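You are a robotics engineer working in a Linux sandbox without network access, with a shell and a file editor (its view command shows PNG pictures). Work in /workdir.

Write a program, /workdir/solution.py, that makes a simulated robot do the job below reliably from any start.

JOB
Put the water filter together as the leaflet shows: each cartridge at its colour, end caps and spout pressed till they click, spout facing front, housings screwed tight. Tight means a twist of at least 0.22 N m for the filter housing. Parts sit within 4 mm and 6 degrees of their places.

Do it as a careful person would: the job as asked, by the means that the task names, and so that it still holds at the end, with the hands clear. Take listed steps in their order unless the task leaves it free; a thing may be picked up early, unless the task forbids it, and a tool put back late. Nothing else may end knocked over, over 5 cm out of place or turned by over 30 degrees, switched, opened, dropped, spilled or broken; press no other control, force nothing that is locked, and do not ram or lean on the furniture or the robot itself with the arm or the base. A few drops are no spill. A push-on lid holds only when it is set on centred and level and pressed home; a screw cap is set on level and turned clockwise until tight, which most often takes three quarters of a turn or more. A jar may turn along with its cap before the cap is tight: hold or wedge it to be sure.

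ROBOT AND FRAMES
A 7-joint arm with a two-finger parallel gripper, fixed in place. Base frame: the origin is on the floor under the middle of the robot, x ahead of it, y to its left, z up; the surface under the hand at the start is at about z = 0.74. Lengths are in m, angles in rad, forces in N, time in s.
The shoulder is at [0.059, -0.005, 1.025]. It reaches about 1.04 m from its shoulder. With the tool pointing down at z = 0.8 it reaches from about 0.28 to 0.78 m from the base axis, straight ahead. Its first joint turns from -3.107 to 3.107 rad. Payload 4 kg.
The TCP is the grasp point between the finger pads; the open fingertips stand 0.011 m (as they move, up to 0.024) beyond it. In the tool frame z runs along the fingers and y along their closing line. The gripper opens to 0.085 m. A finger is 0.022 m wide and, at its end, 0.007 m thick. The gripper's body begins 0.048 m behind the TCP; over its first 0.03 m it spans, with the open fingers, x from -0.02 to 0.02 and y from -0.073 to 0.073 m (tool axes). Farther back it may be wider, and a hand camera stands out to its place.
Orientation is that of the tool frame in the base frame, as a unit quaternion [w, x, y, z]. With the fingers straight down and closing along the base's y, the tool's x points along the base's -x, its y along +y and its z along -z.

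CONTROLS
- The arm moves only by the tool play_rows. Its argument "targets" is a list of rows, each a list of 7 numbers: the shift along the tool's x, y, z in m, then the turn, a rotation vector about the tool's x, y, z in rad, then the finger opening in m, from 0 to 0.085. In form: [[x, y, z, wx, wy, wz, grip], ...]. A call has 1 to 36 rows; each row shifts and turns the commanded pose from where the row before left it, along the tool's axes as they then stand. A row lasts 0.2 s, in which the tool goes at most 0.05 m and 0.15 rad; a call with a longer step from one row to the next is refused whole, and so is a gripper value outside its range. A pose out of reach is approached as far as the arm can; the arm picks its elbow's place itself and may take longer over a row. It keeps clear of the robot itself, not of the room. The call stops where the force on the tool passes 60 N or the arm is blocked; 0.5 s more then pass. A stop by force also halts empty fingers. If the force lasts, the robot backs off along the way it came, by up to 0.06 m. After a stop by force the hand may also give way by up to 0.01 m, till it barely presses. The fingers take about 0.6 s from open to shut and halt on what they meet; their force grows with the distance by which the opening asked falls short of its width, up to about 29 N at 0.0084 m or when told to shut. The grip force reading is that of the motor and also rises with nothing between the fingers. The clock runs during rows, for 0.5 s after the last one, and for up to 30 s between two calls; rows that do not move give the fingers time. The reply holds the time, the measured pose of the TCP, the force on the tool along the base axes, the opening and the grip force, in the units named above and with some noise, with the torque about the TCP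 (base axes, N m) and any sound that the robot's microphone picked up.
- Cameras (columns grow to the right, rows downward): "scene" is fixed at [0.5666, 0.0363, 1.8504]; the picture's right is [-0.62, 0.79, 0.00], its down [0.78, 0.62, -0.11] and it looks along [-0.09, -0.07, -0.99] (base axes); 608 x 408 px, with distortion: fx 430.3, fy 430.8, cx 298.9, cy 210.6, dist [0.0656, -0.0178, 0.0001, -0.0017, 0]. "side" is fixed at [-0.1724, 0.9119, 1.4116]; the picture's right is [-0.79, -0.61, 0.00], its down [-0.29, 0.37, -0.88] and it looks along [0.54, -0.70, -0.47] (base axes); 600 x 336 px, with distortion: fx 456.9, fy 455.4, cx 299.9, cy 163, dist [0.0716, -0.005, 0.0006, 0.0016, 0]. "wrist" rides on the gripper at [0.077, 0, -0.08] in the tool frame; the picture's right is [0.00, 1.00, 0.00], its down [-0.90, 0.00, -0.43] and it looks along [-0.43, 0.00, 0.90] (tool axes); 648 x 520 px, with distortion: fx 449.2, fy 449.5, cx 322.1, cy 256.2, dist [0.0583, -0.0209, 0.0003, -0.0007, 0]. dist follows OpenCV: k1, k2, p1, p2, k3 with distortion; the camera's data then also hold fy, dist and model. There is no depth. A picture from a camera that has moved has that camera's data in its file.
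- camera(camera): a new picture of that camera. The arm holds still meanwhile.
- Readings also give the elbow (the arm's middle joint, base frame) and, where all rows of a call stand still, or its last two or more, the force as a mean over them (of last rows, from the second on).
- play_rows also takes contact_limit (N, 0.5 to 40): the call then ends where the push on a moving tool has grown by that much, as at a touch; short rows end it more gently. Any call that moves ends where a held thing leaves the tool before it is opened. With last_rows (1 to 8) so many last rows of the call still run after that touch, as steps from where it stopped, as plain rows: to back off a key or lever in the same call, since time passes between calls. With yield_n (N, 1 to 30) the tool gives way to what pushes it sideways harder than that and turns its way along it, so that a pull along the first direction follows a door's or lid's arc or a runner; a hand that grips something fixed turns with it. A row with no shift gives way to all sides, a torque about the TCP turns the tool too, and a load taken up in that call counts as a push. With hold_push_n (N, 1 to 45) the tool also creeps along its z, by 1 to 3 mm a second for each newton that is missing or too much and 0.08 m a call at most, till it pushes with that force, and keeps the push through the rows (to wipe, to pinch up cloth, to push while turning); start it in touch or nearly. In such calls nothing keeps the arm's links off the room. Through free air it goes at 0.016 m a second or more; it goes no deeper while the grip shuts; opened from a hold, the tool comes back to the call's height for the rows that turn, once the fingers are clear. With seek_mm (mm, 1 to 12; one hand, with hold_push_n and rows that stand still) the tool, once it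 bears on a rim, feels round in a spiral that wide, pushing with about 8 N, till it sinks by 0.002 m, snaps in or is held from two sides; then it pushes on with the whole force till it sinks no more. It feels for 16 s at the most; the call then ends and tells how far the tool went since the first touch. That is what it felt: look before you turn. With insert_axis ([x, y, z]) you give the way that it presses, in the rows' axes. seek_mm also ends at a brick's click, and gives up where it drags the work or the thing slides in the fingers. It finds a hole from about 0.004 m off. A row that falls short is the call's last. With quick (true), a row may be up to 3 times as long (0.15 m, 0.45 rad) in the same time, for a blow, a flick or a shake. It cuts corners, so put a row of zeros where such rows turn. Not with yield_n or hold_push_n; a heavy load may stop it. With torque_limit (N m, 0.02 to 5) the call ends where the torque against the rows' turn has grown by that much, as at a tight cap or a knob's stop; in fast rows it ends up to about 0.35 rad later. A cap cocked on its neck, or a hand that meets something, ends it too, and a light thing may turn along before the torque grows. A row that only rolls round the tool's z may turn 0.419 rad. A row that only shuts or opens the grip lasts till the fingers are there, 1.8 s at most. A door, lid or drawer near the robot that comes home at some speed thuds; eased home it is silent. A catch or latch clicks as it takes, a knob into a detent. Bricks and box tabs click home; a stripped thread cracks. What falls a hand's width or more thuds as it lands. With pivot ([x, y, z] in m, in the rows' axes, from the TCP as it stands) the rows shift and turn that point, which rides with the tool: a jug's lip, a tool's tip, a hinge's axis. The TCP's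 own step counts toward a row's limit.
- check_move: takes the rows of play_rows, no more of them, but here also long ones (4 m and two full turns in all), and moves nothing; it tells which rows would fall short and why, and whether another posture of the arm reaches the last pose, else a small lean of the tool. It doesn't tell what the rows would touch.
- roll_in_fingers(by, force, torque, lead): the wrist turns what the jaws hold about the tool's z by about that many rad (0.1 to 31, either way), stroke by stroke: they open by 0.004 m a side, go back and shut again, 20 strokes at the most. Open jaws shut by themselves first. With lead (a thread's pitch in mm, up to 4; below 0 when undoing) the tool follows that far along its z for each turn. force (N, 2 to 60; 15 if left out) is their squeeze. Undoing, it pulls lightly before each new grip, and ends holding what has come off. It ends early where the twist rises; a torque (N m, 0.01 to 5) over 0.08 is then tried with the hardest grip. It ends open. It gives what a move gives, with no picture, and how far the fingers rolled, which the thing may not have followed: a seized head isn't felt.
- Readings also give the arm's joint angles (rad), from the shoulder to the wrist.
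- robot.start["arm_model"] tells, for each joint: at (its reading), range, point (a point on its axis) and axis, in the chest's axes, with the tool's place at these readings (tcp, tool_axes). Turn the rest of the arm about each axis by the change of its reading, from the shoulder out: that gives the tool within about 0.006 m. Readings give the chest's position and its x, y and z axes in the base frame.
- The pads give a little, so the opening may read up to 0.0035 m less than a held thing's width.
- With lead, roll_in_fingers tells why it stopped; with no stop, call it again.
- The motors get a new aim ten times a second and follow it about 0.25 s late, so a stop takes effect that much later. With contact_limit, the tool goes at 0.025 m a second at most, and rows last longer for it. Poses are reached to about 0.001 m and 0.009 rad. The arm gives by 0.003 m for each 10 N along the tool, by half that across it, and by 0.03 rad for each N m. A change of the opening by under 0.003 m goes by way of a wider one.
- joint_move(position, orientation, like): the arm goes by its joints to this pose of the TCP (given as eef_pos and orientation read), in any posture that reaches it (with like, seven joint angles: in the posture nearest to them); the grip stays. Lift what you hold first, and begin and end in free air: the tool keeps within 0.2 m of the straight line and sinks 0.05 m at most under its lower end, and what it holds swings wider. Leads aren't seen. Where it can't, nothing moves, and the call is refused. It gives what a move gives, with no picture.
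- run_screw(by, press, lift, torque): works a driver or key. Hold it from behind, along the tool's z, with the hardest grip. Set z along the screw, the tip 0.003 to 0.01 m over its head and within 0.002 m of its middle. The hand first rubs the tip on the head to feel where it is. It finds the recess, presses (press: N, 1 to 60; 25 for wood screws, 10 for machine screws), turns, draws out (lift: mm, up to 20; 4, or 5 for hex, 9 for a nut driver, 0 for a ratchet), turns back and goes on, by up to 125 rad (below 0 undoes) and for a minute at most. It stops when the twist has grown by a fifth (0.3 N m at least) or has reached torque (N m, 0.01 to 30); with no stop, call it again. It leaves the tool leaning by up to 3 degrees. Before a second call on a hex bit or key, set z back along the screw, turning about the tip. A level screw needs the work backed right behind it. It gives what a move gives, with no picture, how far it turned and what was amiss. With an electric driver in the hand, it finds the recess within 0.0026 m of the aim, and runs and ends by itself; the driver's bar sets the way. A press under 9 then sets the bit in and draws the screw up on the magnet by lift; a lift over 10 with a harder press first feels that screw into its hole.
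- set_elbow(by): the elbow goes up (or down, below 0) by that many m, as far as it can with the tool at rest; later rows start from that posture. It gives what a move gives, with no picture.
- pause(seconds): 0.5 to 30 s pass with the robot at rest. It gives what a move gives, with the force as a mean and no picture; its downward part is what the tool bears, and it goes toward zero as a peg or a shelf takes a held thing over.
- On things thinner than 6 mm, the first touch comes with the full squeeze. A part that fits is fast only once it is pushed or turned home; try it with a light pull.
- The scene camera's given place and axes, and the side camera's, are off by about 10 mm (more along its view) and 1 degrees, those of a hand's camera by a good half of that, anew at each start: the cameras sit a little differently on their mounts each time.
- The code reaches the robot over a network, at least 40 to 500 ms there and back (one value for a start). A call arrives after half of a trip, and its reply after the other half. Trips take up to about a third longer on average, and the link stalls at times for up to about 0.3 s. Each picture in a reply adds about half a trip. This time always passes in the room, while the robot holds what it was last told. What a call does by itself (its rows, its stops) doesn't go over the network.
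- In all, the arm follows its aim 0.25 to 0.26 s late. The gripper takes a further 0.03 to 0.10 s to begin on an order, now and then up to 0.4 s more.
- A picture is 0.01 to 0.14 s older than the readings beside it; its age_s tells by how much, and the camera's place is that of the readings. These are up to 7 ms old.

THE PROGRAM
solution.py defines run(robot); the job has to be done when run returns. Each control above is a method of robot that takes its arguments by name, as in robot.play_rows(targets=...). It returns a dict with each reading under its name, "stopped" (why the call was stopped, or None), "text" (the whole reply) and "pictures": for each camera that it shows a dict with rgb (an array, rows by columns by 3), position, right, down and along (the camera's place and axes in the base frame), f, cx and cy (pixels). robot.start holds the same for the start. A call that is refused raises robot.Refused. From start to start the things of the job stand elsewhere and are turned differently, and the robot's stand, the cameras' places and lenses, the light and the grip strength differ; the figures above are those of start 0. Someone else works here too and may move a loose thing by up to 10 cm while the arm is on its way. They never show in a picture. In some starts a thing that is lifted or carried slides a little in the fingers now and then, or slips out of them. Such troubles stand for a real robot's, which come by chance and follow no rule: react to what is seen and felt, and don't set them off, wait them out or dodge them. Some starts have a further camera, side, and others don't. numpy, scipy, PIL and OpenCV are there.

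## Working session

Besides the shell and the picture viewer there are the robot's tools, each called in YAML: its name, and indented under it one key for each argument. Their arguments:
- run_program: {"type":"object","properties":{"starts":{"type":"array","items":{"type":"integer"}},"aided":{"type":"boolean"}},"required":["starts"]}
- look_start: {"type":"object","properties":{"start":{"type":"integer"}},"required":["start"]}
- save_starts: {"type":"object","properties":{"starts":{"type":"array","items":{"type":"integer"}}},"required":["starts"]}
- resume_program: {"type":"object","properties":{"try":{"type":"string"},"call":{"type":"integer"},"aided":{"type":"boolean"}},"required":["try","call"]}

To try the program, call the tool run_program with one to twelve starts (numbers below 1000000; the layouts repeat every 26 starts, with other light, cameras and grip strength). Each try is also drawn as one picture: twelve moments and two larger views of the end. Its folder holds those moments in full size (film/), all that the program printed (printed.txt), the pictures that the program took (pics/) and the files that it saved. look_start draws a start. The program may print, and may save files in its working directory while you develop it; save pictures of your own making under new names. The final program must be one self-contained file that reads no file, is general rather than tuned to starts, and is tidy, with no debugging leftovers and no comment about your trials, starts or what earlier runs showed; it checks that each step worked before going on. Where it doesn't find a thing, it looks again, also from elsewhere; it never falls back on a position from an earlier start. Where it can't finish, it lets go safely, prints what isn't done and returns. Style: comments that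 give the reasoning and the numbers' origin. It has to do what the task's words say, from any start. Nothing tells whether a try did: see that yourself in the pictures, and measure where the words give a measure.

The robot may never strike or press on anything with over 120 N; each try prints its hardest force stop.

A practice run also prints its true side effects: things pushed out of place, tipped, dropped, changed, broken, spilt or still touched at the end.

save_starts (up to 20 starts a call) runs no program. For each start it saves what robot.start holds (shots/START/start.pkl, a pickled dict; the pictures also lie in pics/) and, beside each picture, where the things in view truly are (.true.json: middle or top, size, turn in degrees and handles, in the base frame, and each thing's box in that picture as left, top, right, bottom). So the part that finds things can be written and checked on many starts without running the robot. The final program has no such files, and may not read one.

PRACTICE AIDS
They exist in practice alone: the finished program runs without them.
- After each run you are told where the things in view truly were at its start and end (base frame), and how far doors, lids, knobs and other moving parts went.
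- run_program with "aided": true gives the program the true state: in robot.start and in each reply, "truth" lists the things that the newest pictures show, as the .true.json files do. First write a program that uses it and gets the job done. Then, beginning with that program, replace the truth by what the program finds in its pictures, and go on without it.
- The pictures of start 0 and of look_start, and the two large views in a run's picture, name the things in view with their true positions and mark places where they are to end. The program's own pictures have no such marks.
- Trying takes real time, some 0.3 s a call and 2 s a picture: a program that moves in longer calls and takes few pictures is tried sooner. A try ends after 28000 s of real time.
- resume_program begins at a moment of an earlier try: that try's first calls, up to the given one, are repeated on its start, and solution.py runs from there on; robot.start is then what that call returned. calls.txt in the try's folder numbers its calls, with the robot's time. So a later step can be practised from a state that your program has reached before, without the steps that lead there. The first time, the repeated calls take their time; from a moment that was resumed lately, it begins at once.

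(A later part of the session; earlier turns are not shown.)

```bash
cd /workdir; cat src/f_bench.py
```

```text
# ---------------------------------------------------------------- what stands where

GOOD_FIT = 0.45         # a part in its place has over half of its visible outline on edges
TRUE_WORTH = 1.15       # search score and fit add up to 1.3 or more for a true part, and to under 1 for shadows and the like
CHROME_BONUS = 0.33     # the rims of chrome mirror the table, so that its scores are this much lower
NEEDED = {GASKET: 3, CAP: 3, HOUSING: 3, SPOUT: 1, **{kind: 1 for kind in CARTRIDGES.values()}}


@dataclass(eq=False)
class Part:
    kind: Kind
    pose: np.ndarray
    state: str = "loose"        # or "held", or "fitted"

    @property
    def upright(self):
        # A cap is too short to show its lean well.
        return lean(self.pose) < (20 if self.kind is CAP else 10) * DEG

    @property
    def centre(self):
        return carry(self.pose, middle(self.kind))


class Bench:
    """The places of the base, the parts and the other things, as last seen."""

    def __init__(self):
        self.base = self.leaflet = self.block = self.rest = None
        self.parts = []
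        self.bare = []          # spots that showed nothing but table
        self.lost = {}          # for each kind, where one was last before it went missing

    @property
    def table(self):
        return TABLE if self.base is None else self.base[2, 3] - PLATE_THICK

    def loose(self, kind=None):
        return [p for p in self.parts if p.state == "loose" and kind in (None, p.kind)]

    def missing(self, kind):
        return NEEDED[kind] - sum(p.kind is kind for p in self.parts)

    def forget(self, part):
        self.parts.remove(part)
        self.lost[part.kind] = part.centre

    def middle(self):
        return carry(self.base, [sum(PLATE_X) / 2, 0, 0])

    def socket(self, colour):
        return self.base @ pose([SOCKET_X[colour], 0, 0])

    def port(self):
        """Where the spout belongs: its bow points to the labelled front."""
        return self.base @ pose([PORT_X, 0, PORT_HEIGHT], rot_z(-np.pi / 2))

    def spout_seat(self, yaw=0.0):
        """The spout in the port, turned from the front. At the end of the arm's reach it leans inwards, within the peg's play."""
        port = self.port() @ pose(axes=rot_z(yaw))
        out = (port[:3, 3] - SHOULDER) * [1, 1, 0]
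        tip = 3 * DEG * ramp(np.linalg.norm(out), 0.65, 0.69) * unit(np.cross(out, UP))
        return turned(port, -UP * PEG_LENGTH / 2, port[:3, :3].T @ tip)

    def off_front(self, frame):
        return wrap(heading(frame[:, 0]) - heading(self.port()[:, 0]))

    def seat(self, kind, colour):
        """Where a round part belongs: a housing ends up on its gasket."""
        return raised(self.socket(colour), {CAP: CARTRIDGE_BODY, HOUSING: GASKET.height}.get(kind, 0))

    def in_seat(self, part, colour):
        """A cap that has not clicked, or a housing that is not screwed on, stands up to 12 mm high."""
        seat, spare = self.seat(part.kind, colour), 0.012 if part.kind in (CAP, HOUSING) else 0.003
        belongs = part.kind in (GASKET, CARTRIDGES[colour], CAP, HOUSING)
        return belongs and part.upright and apart(part.pose, seat) < 0.004 and -0.003 < part.pose[2, 3] - seat[2, 3] < spare

    def fitted(self, kind, colour):
        return next((p for p in self.parts if p.kind is kind and p.state == "fitted" and apart(p.pose, self.socket(colour)) < 0.01), None)

    def in_port(self, part):
        return part.kind is SPOUT and part.upright and apart(part.pose, self.port()) < 0.01

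    def resting(self, frame):
        """How the spout comes to stand, unlatched, in the hole under this frame."""
        in_port = apart(frame, self.port()) < 0.01
        hole = raised(self.port(), 0.0015) if in_port else raised(self.block, BLOCK_HEIGHT)
        return pose(hole[:3, 3], rot_z(heading(frame[:, 0])) @ rot([0, LEAN_IN_PORT if in_port else LEAN_IN_BLOCK, 0]))

    def sheet(self):
        return box(self.leaflet @ pose(axes=rot([0, np.arctan2(SHEET_BACK, SHEET_HEIGHT), 0])), (-0.005, 0.02),
                   (-SHEET_HALF - 0.005, SHEET_HALF + 0.005), (0, np.hypot(SHEET_BACK, SHEET_HEIGHT) + 0.005))

    def top(self):
        return box(pose([0, 0, self.table]), (-2, 2), (-2, 2), (-1, 0), floor=True)

    def plate(self):
        return box(self.base, PLATE_X, PLATE_Y, (-PLATE_THICK, 0), floor=True)

    def necks(self):
        return [post(self.socket(colour), NECK_RADIUS, 0, NECK_HEIGHT, floor=True) for colour in SOCKET_X]

    def board(self):
        x, y = REST_HALF
        return box(self.rest, (-x, x), (-y, y), (0, REST_BOARD), floor=True)

    def solids(self, without=(), spare=0.0):
        """Everything to keep clear of; loose parts are widened by spare."""
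        solids = [self.top()]
        if self.base is not None:
            solids += [self.plate(), *self.necks(), post(self.port(), PORT_RADIUS, -PORT_HEIGHT, 0, floor=True)]
        if self.leaflet is not None:
            solids += [self.sheet(), box(self.leaflet, (SHEET_BACK, SHEET_FOOT), (-SHEET_HALF, SHEET_HALF), (0, SHEET_HEIGHT))]
        if self.block is not None:
            solids.append(box(self.block, BLOCK_X, BLOCK_Y, (0, BLOCK_HEIGHT), floor=True))
        if self.rest is not None:
            solids.append(self.board())
            solids += [box(self.rest @ pose([i * REST_PITCH, 0, 0]), (-RAILS_HALF, RAILS_HALF), (-REST_HALF[1], REST_HALF[1]),
                           (0, REST_HEIGHT), floor=True) for i in (-1, 0, 1)]
        for part in self.parts:
            if part not in without and part.state != "held":
                for solid in part_solids(part.kind, part.pose):
                    solid.half[:2] += spare if part.state == "loose" else 0
                    solids.append(solid)
        return solids

    def bodies(self, parts):
        return [solid.corners() for part in parts for solid in part_solids(part.kind, part.pose)]

    def blockers(self, views, place, colour, without=()):
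        """The bodies that would spoil an outline at this place: those before it, and those of its colour."""
        def spoils(part):
            before = any(np.linalg.norm(part.centre - v.place) < np.linalg.norm(place - v.place) for v in views)
            return before or part.kind.colour == colour or part.state == "held"

        return self.bodies([part for part in self.parts if part not in without and spoils(part)])

    # The base

    def fit_base(self, views, start, spread, reach, mount=None):
        empty = all(p.state == "loose" for p in self.parts)
        return fit_outlines(views, base_pieces(empty), start, [spread, spread, spread if mount is not None else 0, 0, 0, 5 * spread],
                            reach, blockers=self.bodies(self.parts), mount=mount)

    def move_base(self, base):
        """The base stands loose on the table; what is on it goes along."""
        for part in self.parts:
            if part.state == "fitted" or self.in_port(part):
                part.pose = base @ inverse(self.base) @ part.pose
        self.base = base

    def check_base(self, views):
        """Tells whether the base is still in its place. One picture errs by 0.5 mm, so only more counts as a shift."""
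        if all(view.camera[2, 2] > -0.5 for view in views):
            return True         # at so flat an angle the necks hide its edges
        fit = self.fit_base(views, self.base, 0.002, 0.004)
        if fit.quality > 0.75 and np.dot(separation(fit.pose, self.base), [1, 0.1]) > 0.0012:
            self.move_base(fit.pose)
        return fit.quality > 0.6 or fit.seen < 0.1

    def find_base(self, views):
        """Its outline fits either way round, so both are tried: the labels and sockets decide."""
        (score, rough), = search(views, base_probes(), self.table + PLATE_THICK, np.arange(0, 360, 3) * DEG)
        view = min(views, key=lambda v: np.linalg.norm(v.project(rough[:3, 3]) - v.centre))
        fits = [self.fit_base([view], start, 0.01, 0.008) for start in (rough, rough @ pose([sum(PLATE_X), 0, 0], rot_z(np.pi)))]
        best = max(fits, key=lambda fit: fit.quality)
        return best.pose if score > 0.5 and best.quality > GOOD_FIT else None

    # The other things. In the search a true pattern scores about twice as much as the best look-alike.

    def covers(self):
        """What hides the table, or could be taken for a part on it."""
        return [solid.corners() for solid in [self.plate()] + ([] if self.leaflet is None else [self.sheet()])]

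    def find_leaflet(self, views):
        (score, place), = search(views, leaflet_probes(), self.table, np.arange(-60, 61, 3) * DEG, blockers=[self.plate().corners()])
        if score > 0.6:
            self.leaflet = place

    def find_rest(self, views):
        (score, place), = search(views, rest_probes(), self.table, np.arange(0, 180, 2) * DEG, blockers=self.covers())
        if score > 0.4:
            self.rest = place

    def fit_block(self, views, start, spread):
        blockers = self.blockers(views, start[:3, 3], "pale", without=self.loose(SPOUT))
        return fit_outlines(views, BLOCK_PIECES, start, [spread, spread, 0, 0, 0, 15 * spread], spread, blockers=blockers)

    def find_block(self, views, with_spout=True):
        """The spout is first found by the block that it stands in, whose edges show far better than chrome."""
        probes = block_probes() + [(colour, weight, points + UP * BLOCK_HEIGHT) for colour, weight, points in spout_probes()]
        found = search(views, probes, self.table, np.arange(0, 360, 4) * DEG, blockers=self.covers(), count=3, gap=0.1)
        fits = [(score, self.fit_block(views, rough, 0.008)) for score, rough in found]
        score, fit = max(fits, key=lambda entry: entry[0] + 2 * entry[1].quality)
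        if score > 0.8 and fit.quality > GOOD_FIT:
            self.block = fit.pose
            self.parts += [Part(SPOUT, self.resting(self.block))] * with_spout

    def holes(self):
        return [self.port()] + ([] if self.block is None else [raised(self.block, BLOCK_HEIGHT)])

    def find_in_hole(self, views, hole):
        """Add the spout if close pictures show it standing in this hole: it then scores 0.6 or more, else under 0.3."""
        score, frame = max(((bow_score(views, frame), frame) for yaw in np.arange(0, 360, 3) * DEG
                            for frame in [self.resting(hole @ pose(axes=rot_z(yaw)))]), key=lambda entry: entry[0])
        if score > 0.42:
            self.parts.append(Part(SPOUT, frame))

    def fit_in_place(self, views, part, spread, rise=0.0):
        """Fit a part that may have shifted but keeps its attitude."""
        blockers = self.blockers(views, part.centre, part.kind.colour, [part])
        return fit_outlines(views, part_pieces(part.kind, not part.upright), part.pose, [spread, spread, rise, 0, 0, 0], spread, blockers=blockers)

    def has_room(self, part):
        """No two parts are in the same place."""
        return all(np.linalg.norm(part.centre - p.centre) > 0.025 for p in self.parts if p.kind is part.kind and p.state != "held")

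    def find_standing(self, views, kind):
        """Add the missing parts of a kind that stand on the table, or lie on the gaskets' rest."""
        found = []
        for level in (0, REST_HEIGHT) if kind is GASKET and self.rest is not None else (0,):
            for score, rough in search(views, part_probes(kind), self.table + level, blockers=self.covers(), count=self.missing(kind) + 3):
                on_rest = self.rest is not None and self.board().distance(np.r_[rough[:2, 3], self.table]) < 0.005
                if on_rest == bool(level):
                    fit = self.fit_in_place(views, Part(kind, rough), 0.006)
                    found.append((score + fit.quality, fit.pose))
        for worth, place in sorted(found, key=lambda entry: -entry[0]):
            if worth > TRUE_WORTH and self.missing(kind) and all(apart(place, p.pose) > 0.8 * (kind.radius + p.kind.radius) for p in self.parts):
                self.parts.append(Part(kind, place))

    def find_bare(self, views):
        """Spots in easy reach with 0.1 m of plain table all round."""
        around = rings([(0.02, 0), (0.06, 0), (0.1, 0)], 12)
        spots = [np.r_[SHOULDER[:2], self.table] + rot_z(a) @ [out, 0, 0]
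                 for a in np.arange(-55, 56, 5) * DEG for out in np.arange(0.44, 0.69, 0.04)]
        masks = [view.clear() for view in views]

        def wood_share(spot):
            pixels = [view.project(spot + around)[None] for view in views]
            return np.max([sample(v.colour("wood"), p) * sample(m, p) for v, m, p in zip(views, masks, pixels)], 0).mean()

        self.bare = [spot for spot in spots if wood_share(spot) > 0.85] or self.bare

    def free_spots(self, part, count):
        """The roomiest bare spots, best those that are near the part and at mid reach."""
        solids = self.solids([part])[1:]
        ranked = sorted(self.bare, key=lambda spot: 0.1 * np.linalg.norm((spot - part.centre)[:2])
                        + 0.3 * abs(np.linalg.norm((spot - SHOULDER)[:2]) - 0.56) - min(0.15, *(s.distance(spot) for s in solids)))
        spots = []
        for spot in ranked:
            if len(spots) < count and min(s.distance(spot) for s in solids) > 0.07 and all(np.linalg.norm(spot - other) > 0.1 for other in spots):
                spots.append(spot)
        return spots

    def take_stock(self, views):
        """Find everything as it is laid out at first; tells whether every part is accounted for."""
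        self.parts = []
        self.find_leaflet(views)
        self.find_rest(views)
        self.find_bare(views)
        for kind in NEEDED:
            self.find_block(views) if kind is SPOUT else self.find_standing(views, kind)
        return not any(self.missing(kind) for kind in NEEDED)

    def refit(self, part, views):
        """Fit a loose part near where it was last seen; gives the fit, and corrects the part's place if that is good."""
        if self.in_port(part):
            return self.fit_base(views, self.base, 0.002, 0.004)
        if part.kind is SPOUT and part.upright:
            fit = self.fit_block(views, self.block, 0.005)
            if fit.quality > GOOD_FIT:
                part.pose, self.block = fit.pose @ inverse(self.block) @ part.pose, fit.pose
            return fit
        fit = self.fit_in_place(views, part, 0.005)
        fit.quality += CHROME_BONUS * (part.kind is SPOUT)
        # A leaning part was fitted in three close pictures, which one picture can't better by less than 3 mm.
        if fit.quality > GOOD_FIT and (part.upright or apart(fit.pose, part.pose) > 0.003):
            part.pose = fit.pose
        return fit

    # Parts that have fallen or been moved

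    def mark_cream(self, views):
        """Before the white base, the white cartridge shows only by its hue, which is warmer by 0.06 or more."""
        off_base = [view.clear([self.plate().corners(), *(solid.corners() for solid in self.necks())]) for view in views]
        hues = np.concatenate([view.colour("warmth")[(view.colour("white") > 0.9) & (off == 0)] for view, off in zip(views, off_base)])
        for view, off in zip(views, off_base):
            warmer = cv2.GaussianBlur(view.colour("warmth"), (0, 0), 1.5) - (np.percentile(hues, 35) if len(hues) else 0)
            view.maps["cream"] = view.colour("white") * np.maximum(off, ramp(warmer, 0.02, 0.06)).astype(np.float32)

    def sightings(self, views, kind, nearby):
        """The likeliest places of a missing part, standing or lying, on the table or on the base."""
        self.mark_cream(views)
        attitudes = [(90, 90), (90, 270)] if kind is SPOUT else [(0,), (55 if kind is GASKET else 90,)]
        area = square(self.lost[kind], 0.3) if nearby and kind in self.lost else WHOLE_TABLE
        blockers = self.covers()[1:] + self.bodies(p for p in self.parts if p.kind.colour == kind.colour or kind.colour in ("white", "black", "chrome"))
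        blockers += self.plate_edges() * (kind is SPOUT)
        places = []
        for score, frame in search_tumbled(views, kind, self.table + np.array([0, PLATE_THICK / 2, PLATE_THICK]), attitudes, area, blockers, 3):
            part = Part(kind, frame)
            if score > 0.25 and self.has_room(part) and all(np.linalg.norm(part.centre - place) > 0.06 for place in places):
                places.append(part.centre)
        # Chrome on white and white on white hardly show from afar, so the spot where a part was lost gets a look in any case.
        return places[:3] + ([np.r_[self.lost[kind][:2], self.table + 0.02]] if nearby and kind in self.lost else [])

    def plate_edges(self):
        """They look like thin streaks of chrome."""
        corners = np.array([(PLATE_X[i], PLATE_Y[j]) for i, j in ((0, 0), (1, 0), (1, 1), (0, 1))])
        return [carry(self.base, [[*a, z], [*b, z], [*b, z]]) for a, b in zip(corners, np.roll(corners, 1, 0)) for z in (-0.001, 0.001 - PLATE_THICK)]

    def laid_flat(self, views, frame):
        """Chrome tells its height badly, but a spout that lies on the table has only one: on its collar and its bow."""
        flat = tumbled_probes(SPOUT, 92, 90 if frame[2, 1] > 0 else 270)[1]
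        start = pose(np.r_[carry(frame, middle(SPOUT))[:2], self.table], rot_z(heading(frame[:, 2]))) @ flat
        return fit_outlines(views, part_pieces(SPOUT), start, [0.004, 0.004, 0, 0, 0, 0.05], 0.004, pivot=middle(SPOUT)).pose

    def identify(self, views, kind, place):
        """Add the part that close pictures show near this place, whichever way it lies; tells whether there is one."""
        self.mark_cream(views)
        if kind is SPOUT:
            attitudes = [(pitch, side + roll) for pitch in (70, 90, 110) for side in (90, 270) for roll in (-40, -20, 0, 20, 40)]
            attitudes += [(65, roll) for roll in (-25, 0, 25)]      # propped on its peg and its nozzle
        else:
            attitudes = [(pitch,) for pitch in (0, 25, 50, 70, 90)]
        levels = np.arange(0, 0.05, 0.008).tolist() + [PLATE_THICK + CARTRIDGE_BODY] * (kind is CAP)
        area, blockers = square(place, 0.11 if kind is SPOUT else 0.07), self.blockers(views, place, kind.colour)
        floors, starts, found = [self.top(), self.plate()], [], []
        for score, frame in search_tumbled(views, kind, self.table + np.array(levels), attitudes, area, blockers + self.plate_edges() * (kind is SPOUT)):
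            if len(starts) < 5 and all(np.dot(separation(frame, other), [1, 0.02]) > 0.008 for _, other in starts):
                starts.append((score, frame))
        for score, frame in starts:
            # The search can't tell one end of a round part from the other; the outlines can.
            for start in [frame] if kind in (GASKET, SPOUT) else [frame, turned(frame, middle(kind), [np.pi, 0, 0])]:
                fit = fit_outlines(views, part_pieces(kind, True), start, [0.006] * 3 + [0.2, 0.2, 0.2 * (kind is SPOUT)], 0.006,
                                   start[:3, :3], blockers, pivot=middle(kind))
                worth = score + fit.quality + CHROME_BONUS * (kind is SPOUT)
                # Most things come to rest standing or lying flat.
                rank = fit.quality + 0.3 * score + 0.05 * (abs(np.sin(2 * lean(fit.pose))) < 0.2)
                sunk = -min(solid.distance(carry(fit.pose, skin(kind))).min() for solid in floors)
                if worth > TRUE_WORTH and sunk < 0.005 and self.has_room(Part(kind, fit.pose)):
                    found.append((rank + (0.3 * band_score(views, fit.pose) if kind is HOUSING else 0), fit.pose))
        if not found:
            return False
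        part = Part(kind, max(found, key=lambda entry: entry[0])[1])
        if kind is SPOUT and abs(carry(part.pose, spout_line(0.02))[:, 2] - self.table).max() < 0.025:
            part.pose = self.laid_flat(views, part.pose)
        if kind is GASKET and lean(part.pose) > np.pi / 2:
            part.pose = turned(part.pose, middle(kind), [np.pi, 0, 0])
        if part.upright:
            part.pose = pose(part.centre - middle(kind))
            part.pose = self.fit_in_place(views, part, 0.002, 0.002).pose
            part.pose = raised(part.pose, max(0, self.table - part.pose[2, 3]))
        if any(self.in_seat(part, colour) for colour in SOCKET_X):
            part.state = "fitted"
        self.parts.append(part)
        return True
```

```bash
cd /workdir; cat src/g_find.py src/i_steps.py
```

```text
# ---------------------------------------------------------------- getting about, and finding everything

MOVED_BY_OTHERS = 0.1
SLIDE = 0.025           # room under a carried part, should it slide down in the fingers


class Finder:
    """Takes the hand round the table and keeps the bench up to date."""

    def __init__(self, robot):
        self.arm, self.bench = Arm(robot), Bench()
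        self.part = None                # what the fingers hold,
        self.grip = None                # and how
        self.surveyed = False           # the camera is calibrated, and the table has been looked over
        self.fresh = True               # nothing has been handled since all things were last seen

    @property
    def held(self):
        """The held part's pose in the tool frame."""
        return inverse(self.grip.tool)

    def travel(self, goal, spare=0.0, descend=True):
        arm, bench = self.arm, self.bench
        points = hand_skin(arm.opening)
        if self.part:
            points = np.vstack([hand_skin(self.grip.width), carry(self.held, skin(self.part.kind))])
        for last_try in (False, True):
            a, b = route(arm.ordered, goal, points, bench.solids(), bench.solids(spare=spare), SLIDE if self.part else 0)
            arm.move(a)
            arm.move(b, path=swing)
            arm.raise_elbow()
            if last_try or not arm.twisted:
                break
            arm.untwist()
        if descend:
            arm.move(goal)

    def look(self):
        view = self.arm.look()
        if self.part:
            self.part.pose = view.tool @ self.held
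        return view

    def look_at(self, point, distance, yaw, tilt, aside=0.0):
        """A picture from as near this viewpoint as the arm can get with room to spare."""
        solids = self.bench.solids(spare=0.03)
        options = [(abs(y - yaw) + 2 * abs(t - tilt) + 6 * (d - distance), camera_pose(point, d, y, t, aside))
                   for d in distance + np.arange(0, 0.3, 0.04) for y in yaw + np.arange(-60, 61, 15) * DEG
                   for t in tilt + np.arange(-40, 51, 10) * DEG]
        for _, tool in sorted(options, key=lambda option: option[0]):
            if strain(tool) < 0.8 and posture(tool)[1] > 0.45 and clearances([tool], hand_skin(OPEN), solids)[0] > 0.03:
                self.travel(tool, MOVED_BY_OTHERS)
                return self.look()
        raise Trouble("there is no place to look from")

    def overview(self, bearings, out=0.6):
        """Pictures straight down from 0.59 m over the table: each spans 0.85 by 0.68 m."""
        views = []
        for around in bearings:
            self.travel(within_reach(overview_pose(around * DEG, out)))
            views.append(self.look())
        return views

    def wider_overview(self):
        """From other places, and out to the table's edges."""
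        return self.overview([60, 20, -20, -60], 0.42) + self.overview([-45, -15, 15, 45], 0.72)

    def set_out(self):
        arm, bench = self.arm, self.bench
        arm.untwist()
        views = self.overview([0])
        arm.wood = views[0].wood
        views += self.overview([-35, 35])
        bench.base = bench.find_base(views)
        if bench.base is None:
            views += self.wider_overview()
            bench.base = bench.find_base(views)
        if bench.base is None:
            raise Trouble("the base was not found")
        # Only these two stand high enough to be in the way of the calibration.
        bench.find_leaflet(views)
        bench.find_block(views)
        self.calibrate(views)
        if not bench.take_stock(views):
            bench.take_stock(views + self.wider_overview())
        self.surveyed = True

    def calibrate(self, overviews):
        """The camera sits some 7 mm and 0.6 degrees off its nominal seat; views of the base from all round tell how."""
        arm, bench = self.arm, self.bench
        views = [self.look_at(bench.middle(), distance, yaw * DEG, tilt * DEG)
                 for distance, yaw, tilt in ((0.3, 75, 20), (0.3, 0, 45), (0.24, 0, 5), (0.3, -75, 20))]
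        fit = bench.fit_base(views + overviews[:1], bench.base, 0.01, 0.015, mount=arm.mount)
        if fit.quality < 0.75:
            raise Trouble("the camera could not be calibrated on the base")
        arm.mount, bench.base = fit.mount, fit.pose
        for view in overviews:
            view.set_mount(arm.mount)

    def look_round(self):
        """Something is not as it was: go up, see what is still in its place, and hunt for the rest."""
        arm, bench = self.arm, self.bench
        arm.opening = arm.opening if self.part else OPEN
        views = self.overview([-35, 0, 35] if bearing(arm.tool[:3, 3]) < 0 else [35, 0, -35])
        if not bench.check_base(views):
            base = bench.find_base(views)
            if base is None:
                raise Trouble("the base was not found again")
            bench.move_base(base)
            bench.check_base([self.look_at(bench.middle(), 0.4, yaw * DEG, 20 * DEG) for yaw in (-60, 60)])
        bench.find_leaflet(views)
        bench.find_rest(views)
        bench.find_bare(views)
        for part in bench.loose():
            fit = bench.refit(part, views)
            if fit.quality < GOOD_FIT and fit.seen > 0:
                bench.forget(part)
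        if bench.missing(SPOUT):
            bench.find_block(views, with_spout=False)
            for hole in sorted(bench.holes(), key=lambda hole: np.linalg.norm(hole[:3, 3] - bench.lost.get(SPOUT, 0))):
                if bench.missing(SPOUT):
                    bench.find_in_hole(self.close_views(carry(hole, UP * 0.1)), hole)
        if not self.hunt(views, True):
            self.hunt(views + self.wider_overview(), False)
        self.fresh = True

    def hunt(self, views, nearby):
        """Look closely at whatever might be a missing part; tells whether all are found."""
        bench = self.bench
        for kind in NEEDED:
            for place in bench.sightings(views, kind, nearby) if bench.missing(kind) else ():
                if bench.missing(kind):
                    with suppress(Trouble):
                        bench.identify(self.close_views(place), kind, place)
        return not any(bench.missing(kind) for kind in NEEDED)

    def close_views(self, place):
        """Three close pictures, some 40 degrees apart, give a part's pose however it lies."""
        return [self.look_at(place, 0.3, 0, tilt * DEG, aside) for tilt, aside in ((5, 0.11), (40, 0), (5, -0.11))]

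    def look_before_reaching(self, target):
        """Correct a part's place from a new picture, and make sure that those round it have not moved."""
        bench, view = self.bench, self.look()
        for part in bench.loose():
            if part is target or not self.fresh and apart(part.pose, target.pose) < 2 * MOVED_BY_OTHERS:
                before = part.pose
                fit = bench.refit(part, [view])
                if fit.seen > 0.15 and fit.quality < GOOD_FIT if part is target else fit.seen > 0.6 and fit.quality < 0.3:
                    bench.forget(part)
                    raise Trouble(f"the {part.kind.name} is not where it was")
                # Seen at the picture's edge, a neighbour is placed less well than it was.
                if part is not target and part.kind is not SPOUT:
                    part.pose = before


# ---------------------------------------------------------------- the leaflet's steps

TIGHT = 0.35            # N m: well over the 0.22 asked for, and under the 0.5 at which the base begins to slide
TRIES = 8


class Job(Handler):
    """Each step can be taken up again after trouble: it first looks up whether its part is already in its seat."""

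    def bring(self, kind, seats, lift):
        if self.part is None:
            self.pick(kind, seats, lift)
        return self.line_up(seats, lift)

    def confirm(self, part, seat):
        """Make sure from a picture, and if need be from two more, that a released part sits in its seat."""
        bench, part.pose = self.bench, seat
        for more in ((), (-50, 50)):
            views = [self.look_at(part.centre, 0.25, yaw * DEG, 10 * DEG) for yaw in more] or [self.look()]
            fit = bench.fit_in_place(views, part, 0.003, rise=0.002)
            if fit.quality > GOOD_FIT and apart(fit.pose, seat) < 0.003 and abs(fit.pose[2, 3] - seat[2, 3]) < 0.003:
                part.pose = raised(fit.pose, seat[2, 3] - fit.pose[2, 3])
                return
        bench.forget(part)
        raise Trouble(f"the {part.kind.name} does not sit in its place")

    def fit_gasket(self, colour):
        bench = self.bench
        if bench.fitted(GASKET, colour):
            return
        # The fingertips reach 5 mm or more under the ring, so it is let go some way over the plate, though well down on the neck.
        frame = self.bring(GASKET, any_way_round(raised(bench.socket(colour), 0.008)), NECK_HEIGHT + 0.008)

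        def on_neck(height):
            """A ring that catches on the rim tips in the fingers with next to no force, so a picture has to tell."""
            if height < 0.003:
                self.check_hold(self.look())
            return height < 0.003 and lean(self.part.pose) < 8 * DEG and self.part.pose[2, 3] < frame[2, 3] + 0.004

        self.lower(frame, NECK_HEIGHT - 0.008, on_neck)
        self.confirm(self.let_go(bench.socket(colour), "fitted"), bench.socket(colour))

    def fit_cartridge(self, colour):
        if self.bench.fitted(CARTRIDGES[colour], colour):
            return
        frame = self.bring(CARTRIDGES[colour], any_way_round(self.bench.socket(colour)), NECK_HEIGHT + 0.012)
        self.lower(frame, NECK_HEIGHT, lambda height: height < 0.008)
        self.confirm(self.let_go(frame, "fitted"), self.bench.socket(colour))

    def press_till_click(self, before):
        """A snap takes about 4 N; a part that stays silent gets 10 N. Tells whether there is a click more than before."""
        for force in (4, 10):
            if self.arm.clicks == before:
                self.arm.feel(raised(self.arm.ordered, -0.012), force)
        return self.arm.clicks > before

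    def press_home(self, frame, entry):
        before = self.arm.clicks
        self.lower(frame, entry, lambda height: self.arm.clicks > before or height < entry - 0.0035 and self.press_till_click(before))

    def fit_cap(self, colour):
        bench, entry = self.bench, NIPPLE[-1][1] - CARTRIDGE_BODY
        frame, cap = raised(bench.fitted(CARTRIDGES[colour], colour).pose, CARTRIDGE_BODY), bench.fitted(CAP, colour)
        if cap is None:
            frame = self.bring(CAP, any_way_round(frame), entry + 0.012)
            if tip_level(self.grip.tool, self.grip.width) > 0.0007:
                self.press_home(frame, entry)
            else:
                # It has slid up in the fingers, which would land on the cartridge before it clicks.
                self.lower(frame, entry, lambda height: height < entry - 0.002)
                cap = self.let_go(raised(frame, 0.001), "fitted")
        if cap:
            # It may have clicked already, so it is taken anew and pressed with several times the force that takes.
            cap.state = "loose"
            self.take(cap, self.choose_grip(cap, self.upright_options(cap, any_way_round(frame)), 0.01)[0])
            self.arm.feel(raised(self.arm.ordered, -0.02), 15)
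        self.confirm(self.let_go(frame, "fitted"), frame)

    def fit_housing(self, colour):
        bench = self.bench
        if not bench.fitted(HOUSING, colour):
            # It goes down over the capped cartridge and 4 mm over the neck, where the thread begins.
            entry = CARTRIDGE_BODY + CAP.height - THREAD_START
            frame = self.bring(HOUSING, any_way_round(raised(bench.socket(colour), THREAD_START)), entry + 0.01)
            self.lower(frame, entry, lambda height: height < (NECK_HEIGHT - THREAD_START) / 2)
            self.let_go(frame, "fitted")
        self.screw_tight(bench.fitted(HOUSING, colour), colour)

    def screw_tight(self, housing, colour):
        """Take the housing anew, upright and on its axis, and turn it down till the twist has twice stopped the wrist."""
        arm, bench = self.arm, self.bench
        socket = bench.socket(colour)
        standing = pose(np.r_[socket[:2, 3], housing.pose[2, 3]])
        # The strokes roll the last joint down by up to 2.7 rad, so they begin a little above its middle.
        grip = top_grip(HOUSING, bearing(socket[:3, 3]) + 0.5, 0, 0)
        arm.opening = grip.opening
        self.travel(backed_off(HOUSING, standing, standing @ grip.tool, grip.width))
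        if arm.feel(standing @ grip.tool, 4):
            raise Trouble("the fingers met something on the way to the housing")
        # From its first touch the thread takes 3 turns; a stop with next to no turn before it confirms the one before.
        for _ in range(6):
            stopped = arm.call("roll_in_fingers", by=10, force=20, torque=TIGHT, lead=THREAD_PITCH * 1000)
            arm.aim, arm.opening = arm.reading, min(arm.width, OPEN)
            tight = bool(stopped) and "torque asked" in stopped and arm.reply["fingers rolled"] < 0.2
            if tight:
                break
            arm.wind_wrist(0.3)
        housing.pose = bench.seat(HOUSING, colour)
        arm.move(backed_off(HOUSING, standing, arm.ordered, grip.width), 0.015)
        arm.wind_wrist(np.clip(arm.joints[6], -1, 1))
        if not tight:
            raise Trouble("the housing did not come tight")
        bench.check_base([self.look()])
        self.confirm(housing, bench.seat(HOUSING, colour))

    def fit_spout(self):
        """Once it has clicked the spout won't turn, but before that it can rest in the port.

        Where no grip serves both at the block and facing front, it is set there facing another way, taken anew and turned.
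        """
        bench = self.bench
        for _ in range(5):
            spout = next((part for part in bench.parts if part.kind is SPOUT), None)
            if spout is None:
                raise Trouble("no spout was found")
            if spout.state == "fitted":
                if abs(bench.off_front(spout.pose)) > 6 * DEG:
                    raise Trouble(f"the spout has clicked in {bench.off_front(spout.pose) / DEG:.0f} degrees off the front")
                return
            self.turn_in_port(spout) if spout.state == "loose" and bench.in_port(spout) else self.carry_to_port(spout)
        raise Trouble("the spout could not be turned to the front")

    def faces_front(self, frame):
        return abs(self.bench.off_front(frame)) < 2 * DEG

    def carry_to_port(self, spout):
        """Bring the spout to the port, and press it home if it faces front there."""
        seats = [(0, self.bench.spout_seat())] + self.spout_rests(spout)
        if self.part is None:
            self.pick(SPOUT, seats, SPOUT_LIFT)
        if self.part:
            frame = self.line_up(seats, SPOUT_LIFT)
            if not self.faces_front(frame):
                return self.rest_spout(frame)
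            self.press_home(frame, PEG_LENGTH)
            self.let_go(self.arm.tool @ self.held, "fitted")

    def turn_in_port(self, spout):
        """Turn the spout as far as one grip reaches, and press it home if it then faces front."""
        arm = self.arm
        grip, stages = self.choose_grip(spout, self.turning_options(spout), 0)
        self.take(spout, grip)
        if arm.follow([frame @ self.grip.tool for _, frame in stages]):
            raise Trouble("the spout could not be turned in the port")
        self.check_width()
        if not self.faces_front(stages[-1][1]):
            self.let_go(self.bench.resting(stages[-1][1]), "loose")
        elif self.press_till_click(arm.clicks):
            self.let_go(arm.tool @ self.held, "fitted")
        else:
            raise Trouble("the spout did not click")

    def recover(self):
        """A part that is still held is put down, so that it gets a new grip; then everything is looked over."""
        self.stand_clear()
        if self.part:
            with suppress(Trouble):
                self.put_down()
            self.stand_clear()
        if self.surveyed:
            self.look_round()

    def attempt(self, name, step, *arguments):
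        """Carry out a step, and take it up again after any trouble; tells whether it is done."""
        for tried in range(TRIES):
            try:
                if tried:
                    self.recover()
                step(*arguments)
                print(f"done: {name}")
                return True
            except Exception as trouble:        # whatever it is, the arm has to be left in a safe state
                print(f"{name}: {trouble}")
        return False

    def finish(self):
        for action in (self.stand_clear, lambda: self.part and self.put_down(), self.stand_clear):
            try:
                action()
            except Exception as trouble:
                print(f"on leaving: {trouble}")


def run(robot):
    job = Job(robot)
    steps = [("finding the parts", job.set_out)]
    for name, step in (("gasket", job.fit_gasket), ("cartridge", job.fit_cartridge), ("end cap", job.fit_cap), ("housing", job.fit_housing)):
        steps += [(f"{name} at the {colour} label", step, colour) for colour in SOCKET_X]
    steps.append(("spout", job.fit_spout))
    while steps and job.attempt(*steps[0]):
        steps.pop(0)
    job.finish()
    print("NOT done: " + ", ".join(step[0] for step in steps) if steps else "the filter is assembled")
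```

```bash
cd /workdir; cat src/h_handle.py
```

```text
# ---------------------------------------------------------------- picking up and setting down

ALL_ROUND = np.arange(0, 360, 15) * DEG
SPOUT_GRIPS = [(yaw, tilt * DEG) for yaw in (0, np.pi) for tilt in range(-40, 56, 5)]
SPOUT_LIFT = PEG_LENGTH + 0.01
OVER_CATCH = 0.006              # this far from home the peg is well in the port, and 4.5 mm short of its catch
GENTLE = 2.5, 0.0012            # limit and step of a 5 N touch: at 10 N the spout swings in the fingers


def any_way_round(seat, extra=0):
    """The poses that a round part may take in its seat, as (extra cost, pose)."""
    return [(extra, seat @ pose(axes=rot_z(yaw))) for yaw in ALL_ROUND]


def table_seats(kind, down, spots, extra=0):
    """The poses at these spots in which a part rests on the table, with this direction of its own frame downwards."""
    axes = turn_onto(down, -UP)
    # The fingertips may reach under a gasket, and then touch down first.
    resting = pose(UP * (lowest(kind, down) + 0.008 * (kind is GASKET)) - axes @ middle(kind) * [1, 1, 0], axes)
    seats = [frame @ resting for spot in spots for _, frame in any_way_round(pose(spot))]
    # A part that lies across the line to the shoulder is the easiest to stand up.
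    return [(extra + 2 * abs(frame[:3, 2] @ unit((frame[:3, 3] - SHOULDER) * [1, 1, 0])), frame) for frame in seats]


def lying_side(kind, tool_axes):
    """The side of a part that comes to lie on the table, if the hand is to stay above it."""
    return unit(tool_axes[:, 2] * ([0, 1, 0] if kind is SPOUT else [1, 1, 0]))


class Handler(Finder):
    """Chooses grips, takes parts up, brings them to their seats and lets them go."""

    def __init__(self, robot):
        super().__init__(robot)
        self.failed = []                # tool poses at which a grip came to nothing

    # Choosing a grip. Options are (extra cost, [(extra cost, grip)], the seats for a given grip).

    def obstacles(self, part, frame):
        """All but the part itself and those that it is stacked on at this frame."""
        return self.bench.solids([part] + [p for p in self.bench.parts if p.state == "fitted" and apart(p.pose, frame) < 0.02])

    def best_release(self, part, seats, grip, lift, slack=1.0):
        """The one of a part's possible poses in its seat that suits the arm best, as (cost, pose)."""
        solids, grip = self.obstacles(part, seats[0][1]), grip._replace(opening=grip.width + 0.01)
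        return min(((extra + awkwardness(part.kind, frame, grip, lift, solids, slack), frame) for extra, frame in seats),
                   key=lambda option: option[0])

    def choose_grip(self, part, options, lift):
        """The grip that suits both ends of the way best, and its seats. Of each option only the easiest grip is followed up."""
        solids = self.obstacles(part, part.pose)

        def effort(extra, grip):
            repeats = sum(np.dot(separation(part.pose @ grip.tool, tool), [1, 0.03]) < 0.015 for tool in self.failed)
            return extra + 3 * repeats + awkwardness(part.kind, part.pose, grip, 0.02, solids)

        best, best_cost = None, np.inf
        for extra, grips, seats in sorted(options, key=lambda option: option[0]):
            if extra < best_cost and grips:
                cost, grip = min(((extra + effort(*entry), entry[1]) for entry in grips), key=lambda entry: entry[0])
                if cost < best_cost and seats(grip):
                    cost += self.best_release(part, seats(grip), grip, lift, 0.0)[0]
                    if cost < best_cost:
                        best, best_cost = (grip, seats(grip)), cost
        if best is None:
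            raise Trouble(f"the hand can't get at the {part.kind.name}")
        return best

    def upright_options(self, part, seats):
        """The part stays upright, so one tilt of the hand serves both ends."""
        kind = part.kind
        if kind is SPOUT:
            # Only a camera that is behind the stem sees the collar past the bow.
            return [(2 * tilt ** 2 + 10 * (yaw == 0 or tilt > 32 * DEG), [(0, top_grip(kind, yaw, tilt, 0))], lambda _: seats)
                    for yaw, tilt in SPOUT_GRIPS]
        # Only on its rest can the fingertips reach under a gasket.
        return [(2 * tilt ** 2 + (floor > kind.tip_floor), [(0, top_grip(kind, yaw, tilt, floor)) for yaw in ALL_ROUND], lambda _: seats)
                for tilt in np.arange(0, 56, 5) * DEG for floor in {kind.tip_floor, max(kind.tip_floor, 0.0012)}]

    def righting_options(self, part):
        """A fallen part is gripped across its axis, and the hand leans one way to take it and the other way to stand it up.

        If that can't be done where it lies, or it is upside down, it is first laid at a better spot.
        """
        kind, down = part.kind, -part.pose[2, :3]
        spots, solids, body = self.bench.free_spots(part, 3), self.bench.solids([part]), part_solids(kind, np.eye(4))
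        standing = self.spout_rests(part, True) if kind is SPOUT else table_seats(kind, -UP, spots)

        def lying(grip):
            return table_seats(kind, lying_side(kind, grip.tool[:3, :3]), spots)

        def grips(all_axes, holds, to_stand):
            found = []
            for axes in all_axes:
                if abs(axes[:, 1] @ down) < 0.55 and axes[:, 2] @ down > 0.42:
                    side = lying_side(kind, axes)
                    floor = (-UP, 0.001 - kind.tip_floor) if to_stand else (side, lowest(kind, side) - 0.001)
                    for rank, (level, width) in enumerate(holds):
                        grip, cover = side_grip(part, level, width, axes, floor, solids)
                        if grip and clearances([grip.tool], hand_skin(grip.opening), body)[0] > 0.001:
                            found.append((0.5 * rank + 3 * (1 - cover) + 2 * abs(axes[:, 1] @ down), grip))
            return found

        options = []
        for tilt in np.arange(-175, 180, 10) * DEG:
            across = [hand_axes(heading(down) + yaw, tilt) for yaw in ALL_ROUND]
            if abs(tilt) < 66 * DEG:
                options.append((0, grips(across, kind.side_holds, True), lambda _: standing))
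            if abs(np.sin(tilt)) > 0.4 and kind is not GASKET:
                options.append((12, grips(across, kind.side_holds, False), lying))
            if kind is CAP:
                # A cap is short enough to be taken by its ends as well.
                by_ends = [rot_z(tilt) @ hand_axes(0, np.pi / 2) @ rot_z(roll) for roll in (np.pi / 2, -np.pi / 2)]
                options.append((12, grips(by_ends, [(kind.height / 2, kind.height)], False), lying))
        return options

    def spout_rests(self, spout, anywhere=False):
        """Where the spout can stand unlatched and be taken anew: in the port, unless its bow points at the housings, or in the block."""
        bench = self.bench
        seats = [(4 + abs(yaw), bench.spout_seat(yaw)) for yaw in np.arange(-45, 226, 15) * DEG if yaw or anywhere]
        if anywhere and bench.block is not None:
            seats += any_way_round(raised(bench.block, BLOCK_HEIGHT), 8)
        solids = bench.solids([spout])
        grips = [top_grip(SPOUT, yaw, tilt, 0) for yaw, tilt in SPOUT_GRIPS[::2]]
        return [(extra, frame) for extra, frame in seats if any(awkwardness(SPOUT, frame, grip, SPOUT_LIFT, solids) < np.inf for grip in grips)]

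    def turning_options(self, spout):
        """The seats are the stages of the turn to the front that a grip can follow, with the peg in the port."""
        bench, solids = self.bench, self.bench.solids([spout])
        # The turn doesn't pass the housings, which stand a quarter turn clockwise from the front.
        off = wrap(bench.off_front(spout.pose) - np.pi / 2) + np.pi / 2
        stages = [(5 * bool(yaw) + 5 * abs(yaw), raised(bench.spout_seat(yaw), OVER_CATCH)) for yaw in np.linspace(off, 0, 2 + int(abs(off) / 0.1))]

        def followed(grip):
            return list(takewhile(lambda stage: awkwardness(SPOUT, stage[1], grip, 0, solids) < np.inf, stages))

        return [(2 * tilt ** 2, [(0, top_grip(SPOUT, yaw, tilt, 0))], followed) for yaw, tilt in SPOUT_GRIPS]

    # Picking up

    def pick(self, kind, seats, lift):
        """Take up the nearest part of a kind, with a grip that will also do at its seat. A spout that was stood up in the port stays there."""
        for _ in range(5):
            if not self.bench.loose(kind):
                raise Trouble(f"no {kind.name} was found")
            # Fallen parts come first, before the base fills up round them.
            part = min(self.bench.loose(kind), key=lambda p: (p.upright, np.linalg.norm(p.pose[:3, 3] - SHOULDER)))
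            upright = part.upright
            grip, goals = self.choose_grip(part, self.upright_options(part, seats) if upright else self.righting_options(part), lift)
            self.take(part, grip)
            self.arm.move(raised(self.arm.ordered, 0.02), 0.01)
            if upright:
                return
            if kind is SPOUT and lean(goals[0][1]) < 10 * DEG:
                self.rest_spout(self.line_up(goals, SPOUT_LIFT))
                if self.bench.in_port(part):
                    return
            else:
                self.set_down(goals)
        raise Trouble(f"the {kind.name} could not be stood up")

    def take(self, part, grip):
        arm, kind = self.arm, part.kind

        def before():
            return backed_off(kind, part.pose, part.pose @ grip.tool, grip.width)

        arm.opening = grip.opening
        self.travel(before(), MOVED_BY_OTHERS, descend=False)
        self.look_before_reaching(part)
        for _ in range(3):
            if np.dot(separation(arm.ordered, before()), [1, 0.05]) < 0.003:
                break
            self.travel(before())
            self.look_before_reaching(part)
        self.fresh = False
        try:
            if arm.feel(part.pose @ grip.tool, 4):
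                raise Trouble(f"the fingers met something on the way to the {kind.name}")
            self.grasp(part, grip)
        except Trouble:
            self.failed.append(part.pose @ grip.tool)
            self.bench.forget(part)
            raise

    def grasp(self, part, grip):
        """Close on a part. The finger that touches first may rock a gasket, which is then let down and taken again."""
        arm, kind = self.arm, part.kind
        for _ in range(3):
            arm.set_fingers(grip.width + 0.005)
            arm.set_fingers(0)
            width = arm.width
            if abs(width - grip.width) > 0.004:
                arm.set_fingers(grip.opening)
                raise Trouble(f"the fingers closed to {width * 1000:.0f} mm on the {kind.name}")
            view = self.look()
            frame = standing = view.tool @ between_pads(kind, inverse(view.tool) @ part.pose)
            if kind is GASKET and part.upright:
                fit = self.fit_held(view, kind, standing)
                frame = fit.pose if fit.quality > GOOD_FIT else standing
            if lean(inverse(standing) @ frame) < 2.5 * DEG:
                break
        self.part, self.grip, part.state = part, grip._replace(tool=inverse(frame) @ view.tool), "held"

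    # Watching the hold

    def gripping(self):
        """Empty fingers shut to nothing."""
        return self.part is not None and self.arm.width > 0.004

    def check_width(self):
        if abs(self.arm.width - self.grip.width) > 0.005:
            raise Trouble(f"the {self.part.kind.name} has slipped from its hold")

    def seen_at(self, tool, frame):
        """Take note that the held part is at this frame while the tool is at that one."""
        self.grip = self.grip._replace(tool=inverse(frame) @ tool)
        self.part.pose = frame

    def fit_held(self, view, kind, start):
        """Flat pads keep a cylinder's attitude, and its weight only slides it down. A thin ring is free in every way."""
        closing = view.tool[:3, 1]
        axes = np.c_[unit(np.cross(closing, UP)), unit(closing * [1, 1, 0]), UP]
        spread = [0.002, 0.0005, 0.003, 0.1, 0.05, 0] if kind is GASKET else [0.0001, 0.0004, 0.003, 0, 0, 0]
        fit = fit_outlines([view], part_pieces(kind), start, spread, 0.003, axes, pivot=middle(kind))
        # Farther than this it has caught some other outline.
        shift, turn = separation(start, fit.pose)
        return fit if shift < 0.012 and turn < 20 * DEG else Fit(start, 0.0, fit.seen)

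    def check_hold(self, view):
        """Follow a round part that has slid in the fingers; tells whether it has."""
        self.check_width()
        kind, start = self.part.kind, view.tool @ self.held
        if kind is SPOUT:
            return False
        others = [raised(start, -drop) for drop in np.arange(-0.005, min(kind.height + 0.005, 0.04), 0.004)]
        if kind is GASKET:
            others += [turned(start, middle(kind), self.grip.tool[:3, 1] * angle * DEG) for angle in (-36, -24, -12, 12, 24, 36)]
        fit = self.fit_held(view, kind, start)
        other = max((self.fit_held(view, kind, frame) for frame in others), key=lambda fit: fit.quality)
        fit = other if other.quality > fit.quality + 0.1 else fit
        slid = fit.quality > GOOD_FIT and np.dot(separation(start, fit.pose), [1, 0.01]) > 0.0012
        if slid:
            self.seen_at(view.tool, fit.pose)
        return slid

    def sound_spout(self, frame):
        """The spout can swing in the fingers, and its peg hangs 0.16 m under them.

        Seen edge on, only the grey top of its collar tells of that, and only before the plain table. The peg is
        first touched down there: that gives the depth, which the picture can't.
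        """
        arm, bench = self.arm, self.bench
        solids, stands = bench.solids()[1:], []
        for shift in rings([(0.07, 0), (0.1, 0), (0.14, 0)], 12):
            stand = raised(pose(shift) @ frame, bench.table + PEG_LENGTH - frame[2, 3])
            collar = carry(stand, UP * COLLAR_HEIGHT) + UP * SLIDE
            sight = unit(collar - (stand @ self.grip.tool @ CAMERA)[:3, 3])
            if min(s.distance(np.array([stand[:3, 3], collar + 0.04 * sight, collar + 0.08 * sight])).min() for s in solids) > 0.025:
                stands.append((10 * np.linalg.norm(shift), stand))
        cost, stand = self.best_release(self.part, stands, self.grip, SLIDE) if stands else (np.inf, None)
        if cost == np.inf:
            return
        self.travel(raised(stand, SLIDE) @ self.grip.tool, MOVED_BY_OTHERS)
        self.check_width()
        if arm.feel(raised(stand, -0.015) @ self.grip.tool, *GENTLE):
            self.check_width()
            hanging = arm.tool @ self.held
            self.seen_at(arm.tool, raised(hanging, bench.table + PEG_LENGTH - hanging[2, 3]))
        arm.move(raised(arm.ordered, 0.01), 0.01)
        view = self.look()
        seen = self.swung_spout(view)
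        self.seen_at(view.tool, raised(seen, self.part.pose[2, 3] - seen[2, 3]))

    def swung_spout(self, view):
        """The spout's pose, swung about its grip on the bow to where its collar shows, if that does."""
        start, spot = self.part.pose, grip_spot(SPOUT)
        fits = [fit_outlines([view], [COLLAR_TOP], turned(start, spot, [0, angle * DEG, 0]), [0, 0, 0, 0.015, 0.03, 0], 0.003,
                             start[:3, :3], pivot=spot) for angle in np.r_[0, -12:12.1:1.5]]
        # Its far half is all that shows, so a true fit scores about 0.5, and others up to 0.3.
        fit = max(fits, key=lambda fit: fit.quality + 0.1 * (fit is fits[0]))
        return fit.pose if fit.quality > 0.33 and self.grip.tool[2, 3] > BOW_LEVEL else start

    # Setting down

    def line_up(self, seats, lift):
        """Hold the part this high over its seat, check both, and give the pose that it is to take there."""
        bench, first = self.bench, self.bench.base
        for turn in range(4):
            held, base = self.held, bench.base
            cost, frame = self.best_release(self.part, [(extra, base @ inverse(first) @ seat) for extra, seat in seats], self.grip, lift)
            if cost == np.inf:
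                break
            if self.part.kind is SPOUT and turn == 0:
                self.sound_spout(frame)
                continue
            self.travel(within_reach(raised(frame, lift + SLIDE) @ self.grip.tool), MOVED_BY_OTHERS)
            view = self.look()
            self.check_hold(view)
            if not bench.check_base([view]):
                raise Trouble("the base is not where it was")
            if np.dot(separation(held, self.held), [1, 0.05]) < 0.005:
                return bench.base @ inverse(base) @ frame
        raise Trouble(f"the hand can't set the {self.part.kind.name} down as it holds it")

    def lower(self, frame, entry, done):
        """Lower the part to this pose, into an opening that begins entry above it.

        done tells from the part's height over that pose whether it went in. A part that has landed on the
        rim is lifted and tried where the opening is now likeliest: the play is about 1 mm, so each miss rules
        out a disc of that radius. Errors are largest along the pads, and now and then several times the usual.
        """
        arm, kind, held = self.arm, self.part.kind, self.held
        along = unit(np.cross(UP, (frame @ self.grip.tool)[:3, 1]))
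        steps = lattice(np.arange(-55, 56) * 0.0003, np.arange(-12, 13) * 0.0003, [0])
        offsets = steps @ np.array([along, np.cross(UP, along), UP])
        chance = prior = (1 + (steps[:, 0] / 0.002) ** 2) ** -1.2 * np.exp(-0.5 * (steps[:, 1] / 0.0012) ** 2)
        touch, drift = {SPOUT: GENTLE, GASKET: (3,)}.get(kind, (4,)), np.zeros(3)
        for _ in range(25 if kind is SPOUT else 12):
            offset = offsets[ndimage.gaussian_filter(chance.reshape(-1, 25), 2).argmax()] - drift
            for height in (entry + 0.004, -0.004, -0.004, -0.004):
                touched = arm.feel(pose(offset + UP * height) @ frame @ self.grip.tool, *touch)
                landed = (arm.tool @ self.held - frame)[:3, 3]
                # Between the rim and the floor, a touch is only the wall brushing by.
                if (touched or height < 0) and not 0.002 < landed[2] < entry - 0.0025:
                    break
            self.check_width()
            if done(landed[2]):
                return
            # The joints' friction leaves the tool off its aim in much the same way each time.
            drift = (drift + (landed - offset) * [1, 1, 0]) / 2
            chance = chance * (0.1 + 0.9 * ramp(np.linalg.norm((offsets - landed)[:, :2], axis=1), 0.0005, 0.0013))
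            if kind is SPOUT and landed[2] < entry - 0.005:
                break           # it has gone down beside its hole, and needs a new sounding
            if kind is SPOUT and landed[2] > entry + 0.002:
                self.seen_at(arm.tool, raised(arm.tool @ self.held, entry - landed[2]))
            arm.move(raised(arm.ordered, 0.008 + max(0, entry - landed[2])), 0.01)
            if kind is not SPOUT and self.check_hold(self.look()):
                chance = prior
            if separation(held, self.held)[1] > 8 * DEG:
                break           # it has tipped, and needs a new grip
        raise Trouble(f"the {kind.name} did not go in")

    def let_go(self, frame, state):
        arm, part, width = self.arm, self.part, self.grip.width
        part.pose, part.state, self.part = frame, state, None
        arm.set_fingers(max(width, arm.width) + 0.01)
        arm.move(backed_off(part.kind, frame, arm.ordered, width), 0.015)
        return part

    def set_down(self, seats):
        """Set the part on the table by feel, and see how it has settled."""
        cost, frame = self.best_release(self.part, seats, self.grip, 0.03) if seats else (np.inf, None)
        if cost == np.inf:
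            raise Trouble(f"there is no room to set the {self.part.kind.name} down")
        self.travel(within_reach(raised(frame, 2 * SLIDE) @ self.grip.tool), MOVED_BY_OTHERS)
        for height in (SLIDE, -0.015):
            if self.arm.feel(raised(frame, height) @ self.grip.tool, 3):
                break
        part = self.let_go(frame, "loose")
        try:
            views = self.close_views(part.centre)
        finally:
            self.bench.forget(part)
        if not self.bench.identify(views, part.kind, part.centre):
            raise Trouble(f"the {part.kind.name} has not stayed where it was set down")

    def peg_is_in(self):
        """In a bore, a step to either side puts a moment on the fingers."""
        arm, start, moments = self.arm, self.arm.ordered, []
        for side in (1, -1, 0):
            arm.follow([start @ pose([0, 0.003 * side, 0])] * 2)
            moments.append(np.cross(UP, start[:3, 1]) @ arm.reply["moment"])
        return abs(moments[0] - moments[1]) > 0.1

    def rest_spout(self, frame):
        """Stand the spout in a hole; lower() goes 4 mm further than it is told."""
        self.lower(raised(frame, OVER_CATCH + 0.004), PEG_LENGTH - OVER_CATCH - 0.004, lambda height: height < 0.002 and self.peg_is_in())
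        self.let_go(self.bench.resting(frame), "loose")

    def put_down(self):
        """Get rid of the held part, upright if that can be done, else as it hangs."""
        kind, spots = self.part.kind, self.bench.free_spots(self.part, 3)
        if kind is SPOUT:
            self.rest_spout(self.line_up(self.spout_rests(self.part, True), SPOUT_LIFT))
        else:
            hanging = -(self.arm.tool @ self.held)[2, :3]
            self.set_down(table_seats(kind, -UP, spots) + table_seats(kind, hanging, spots, 10))

    def stand_clear(self):
        """Go straight up, which frees open fingers and a held part alike. A part that holds against a light pull is left."""
        arm, part = self.arm, self.part
        arm.aim = arm.reading
        if part:
            part.pose = arm.tool @ self.held
            fast = self.gripping() and arm.feel(raised(arm.ordered, 0.02), 5) and self.gripping()
            if fast and self.bench.in_port(part):
                self.let_go(part.pose, "fitted")
            elif fast or not self.gripping():
                self.bench.forget(part)
                self.part = None
        if self.part is None:
            arm.set_fingers(arm.width + 0.005)
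        low = tip_level(arm.tool, arm.width) if self.part is None else carry(arm.tool @ self.held, skin(self.part.kind))[:, 2].min()
        with suppress(Trouble):
            arm.move(raised(arm.ordered, max(0.01, self.bench.table + 0.16 - low)), 0.02)
        arm.raise_elbow()
        if arm.twisted or abs(arm.joints[6]) > 2.7:
            arm.untwist()
```

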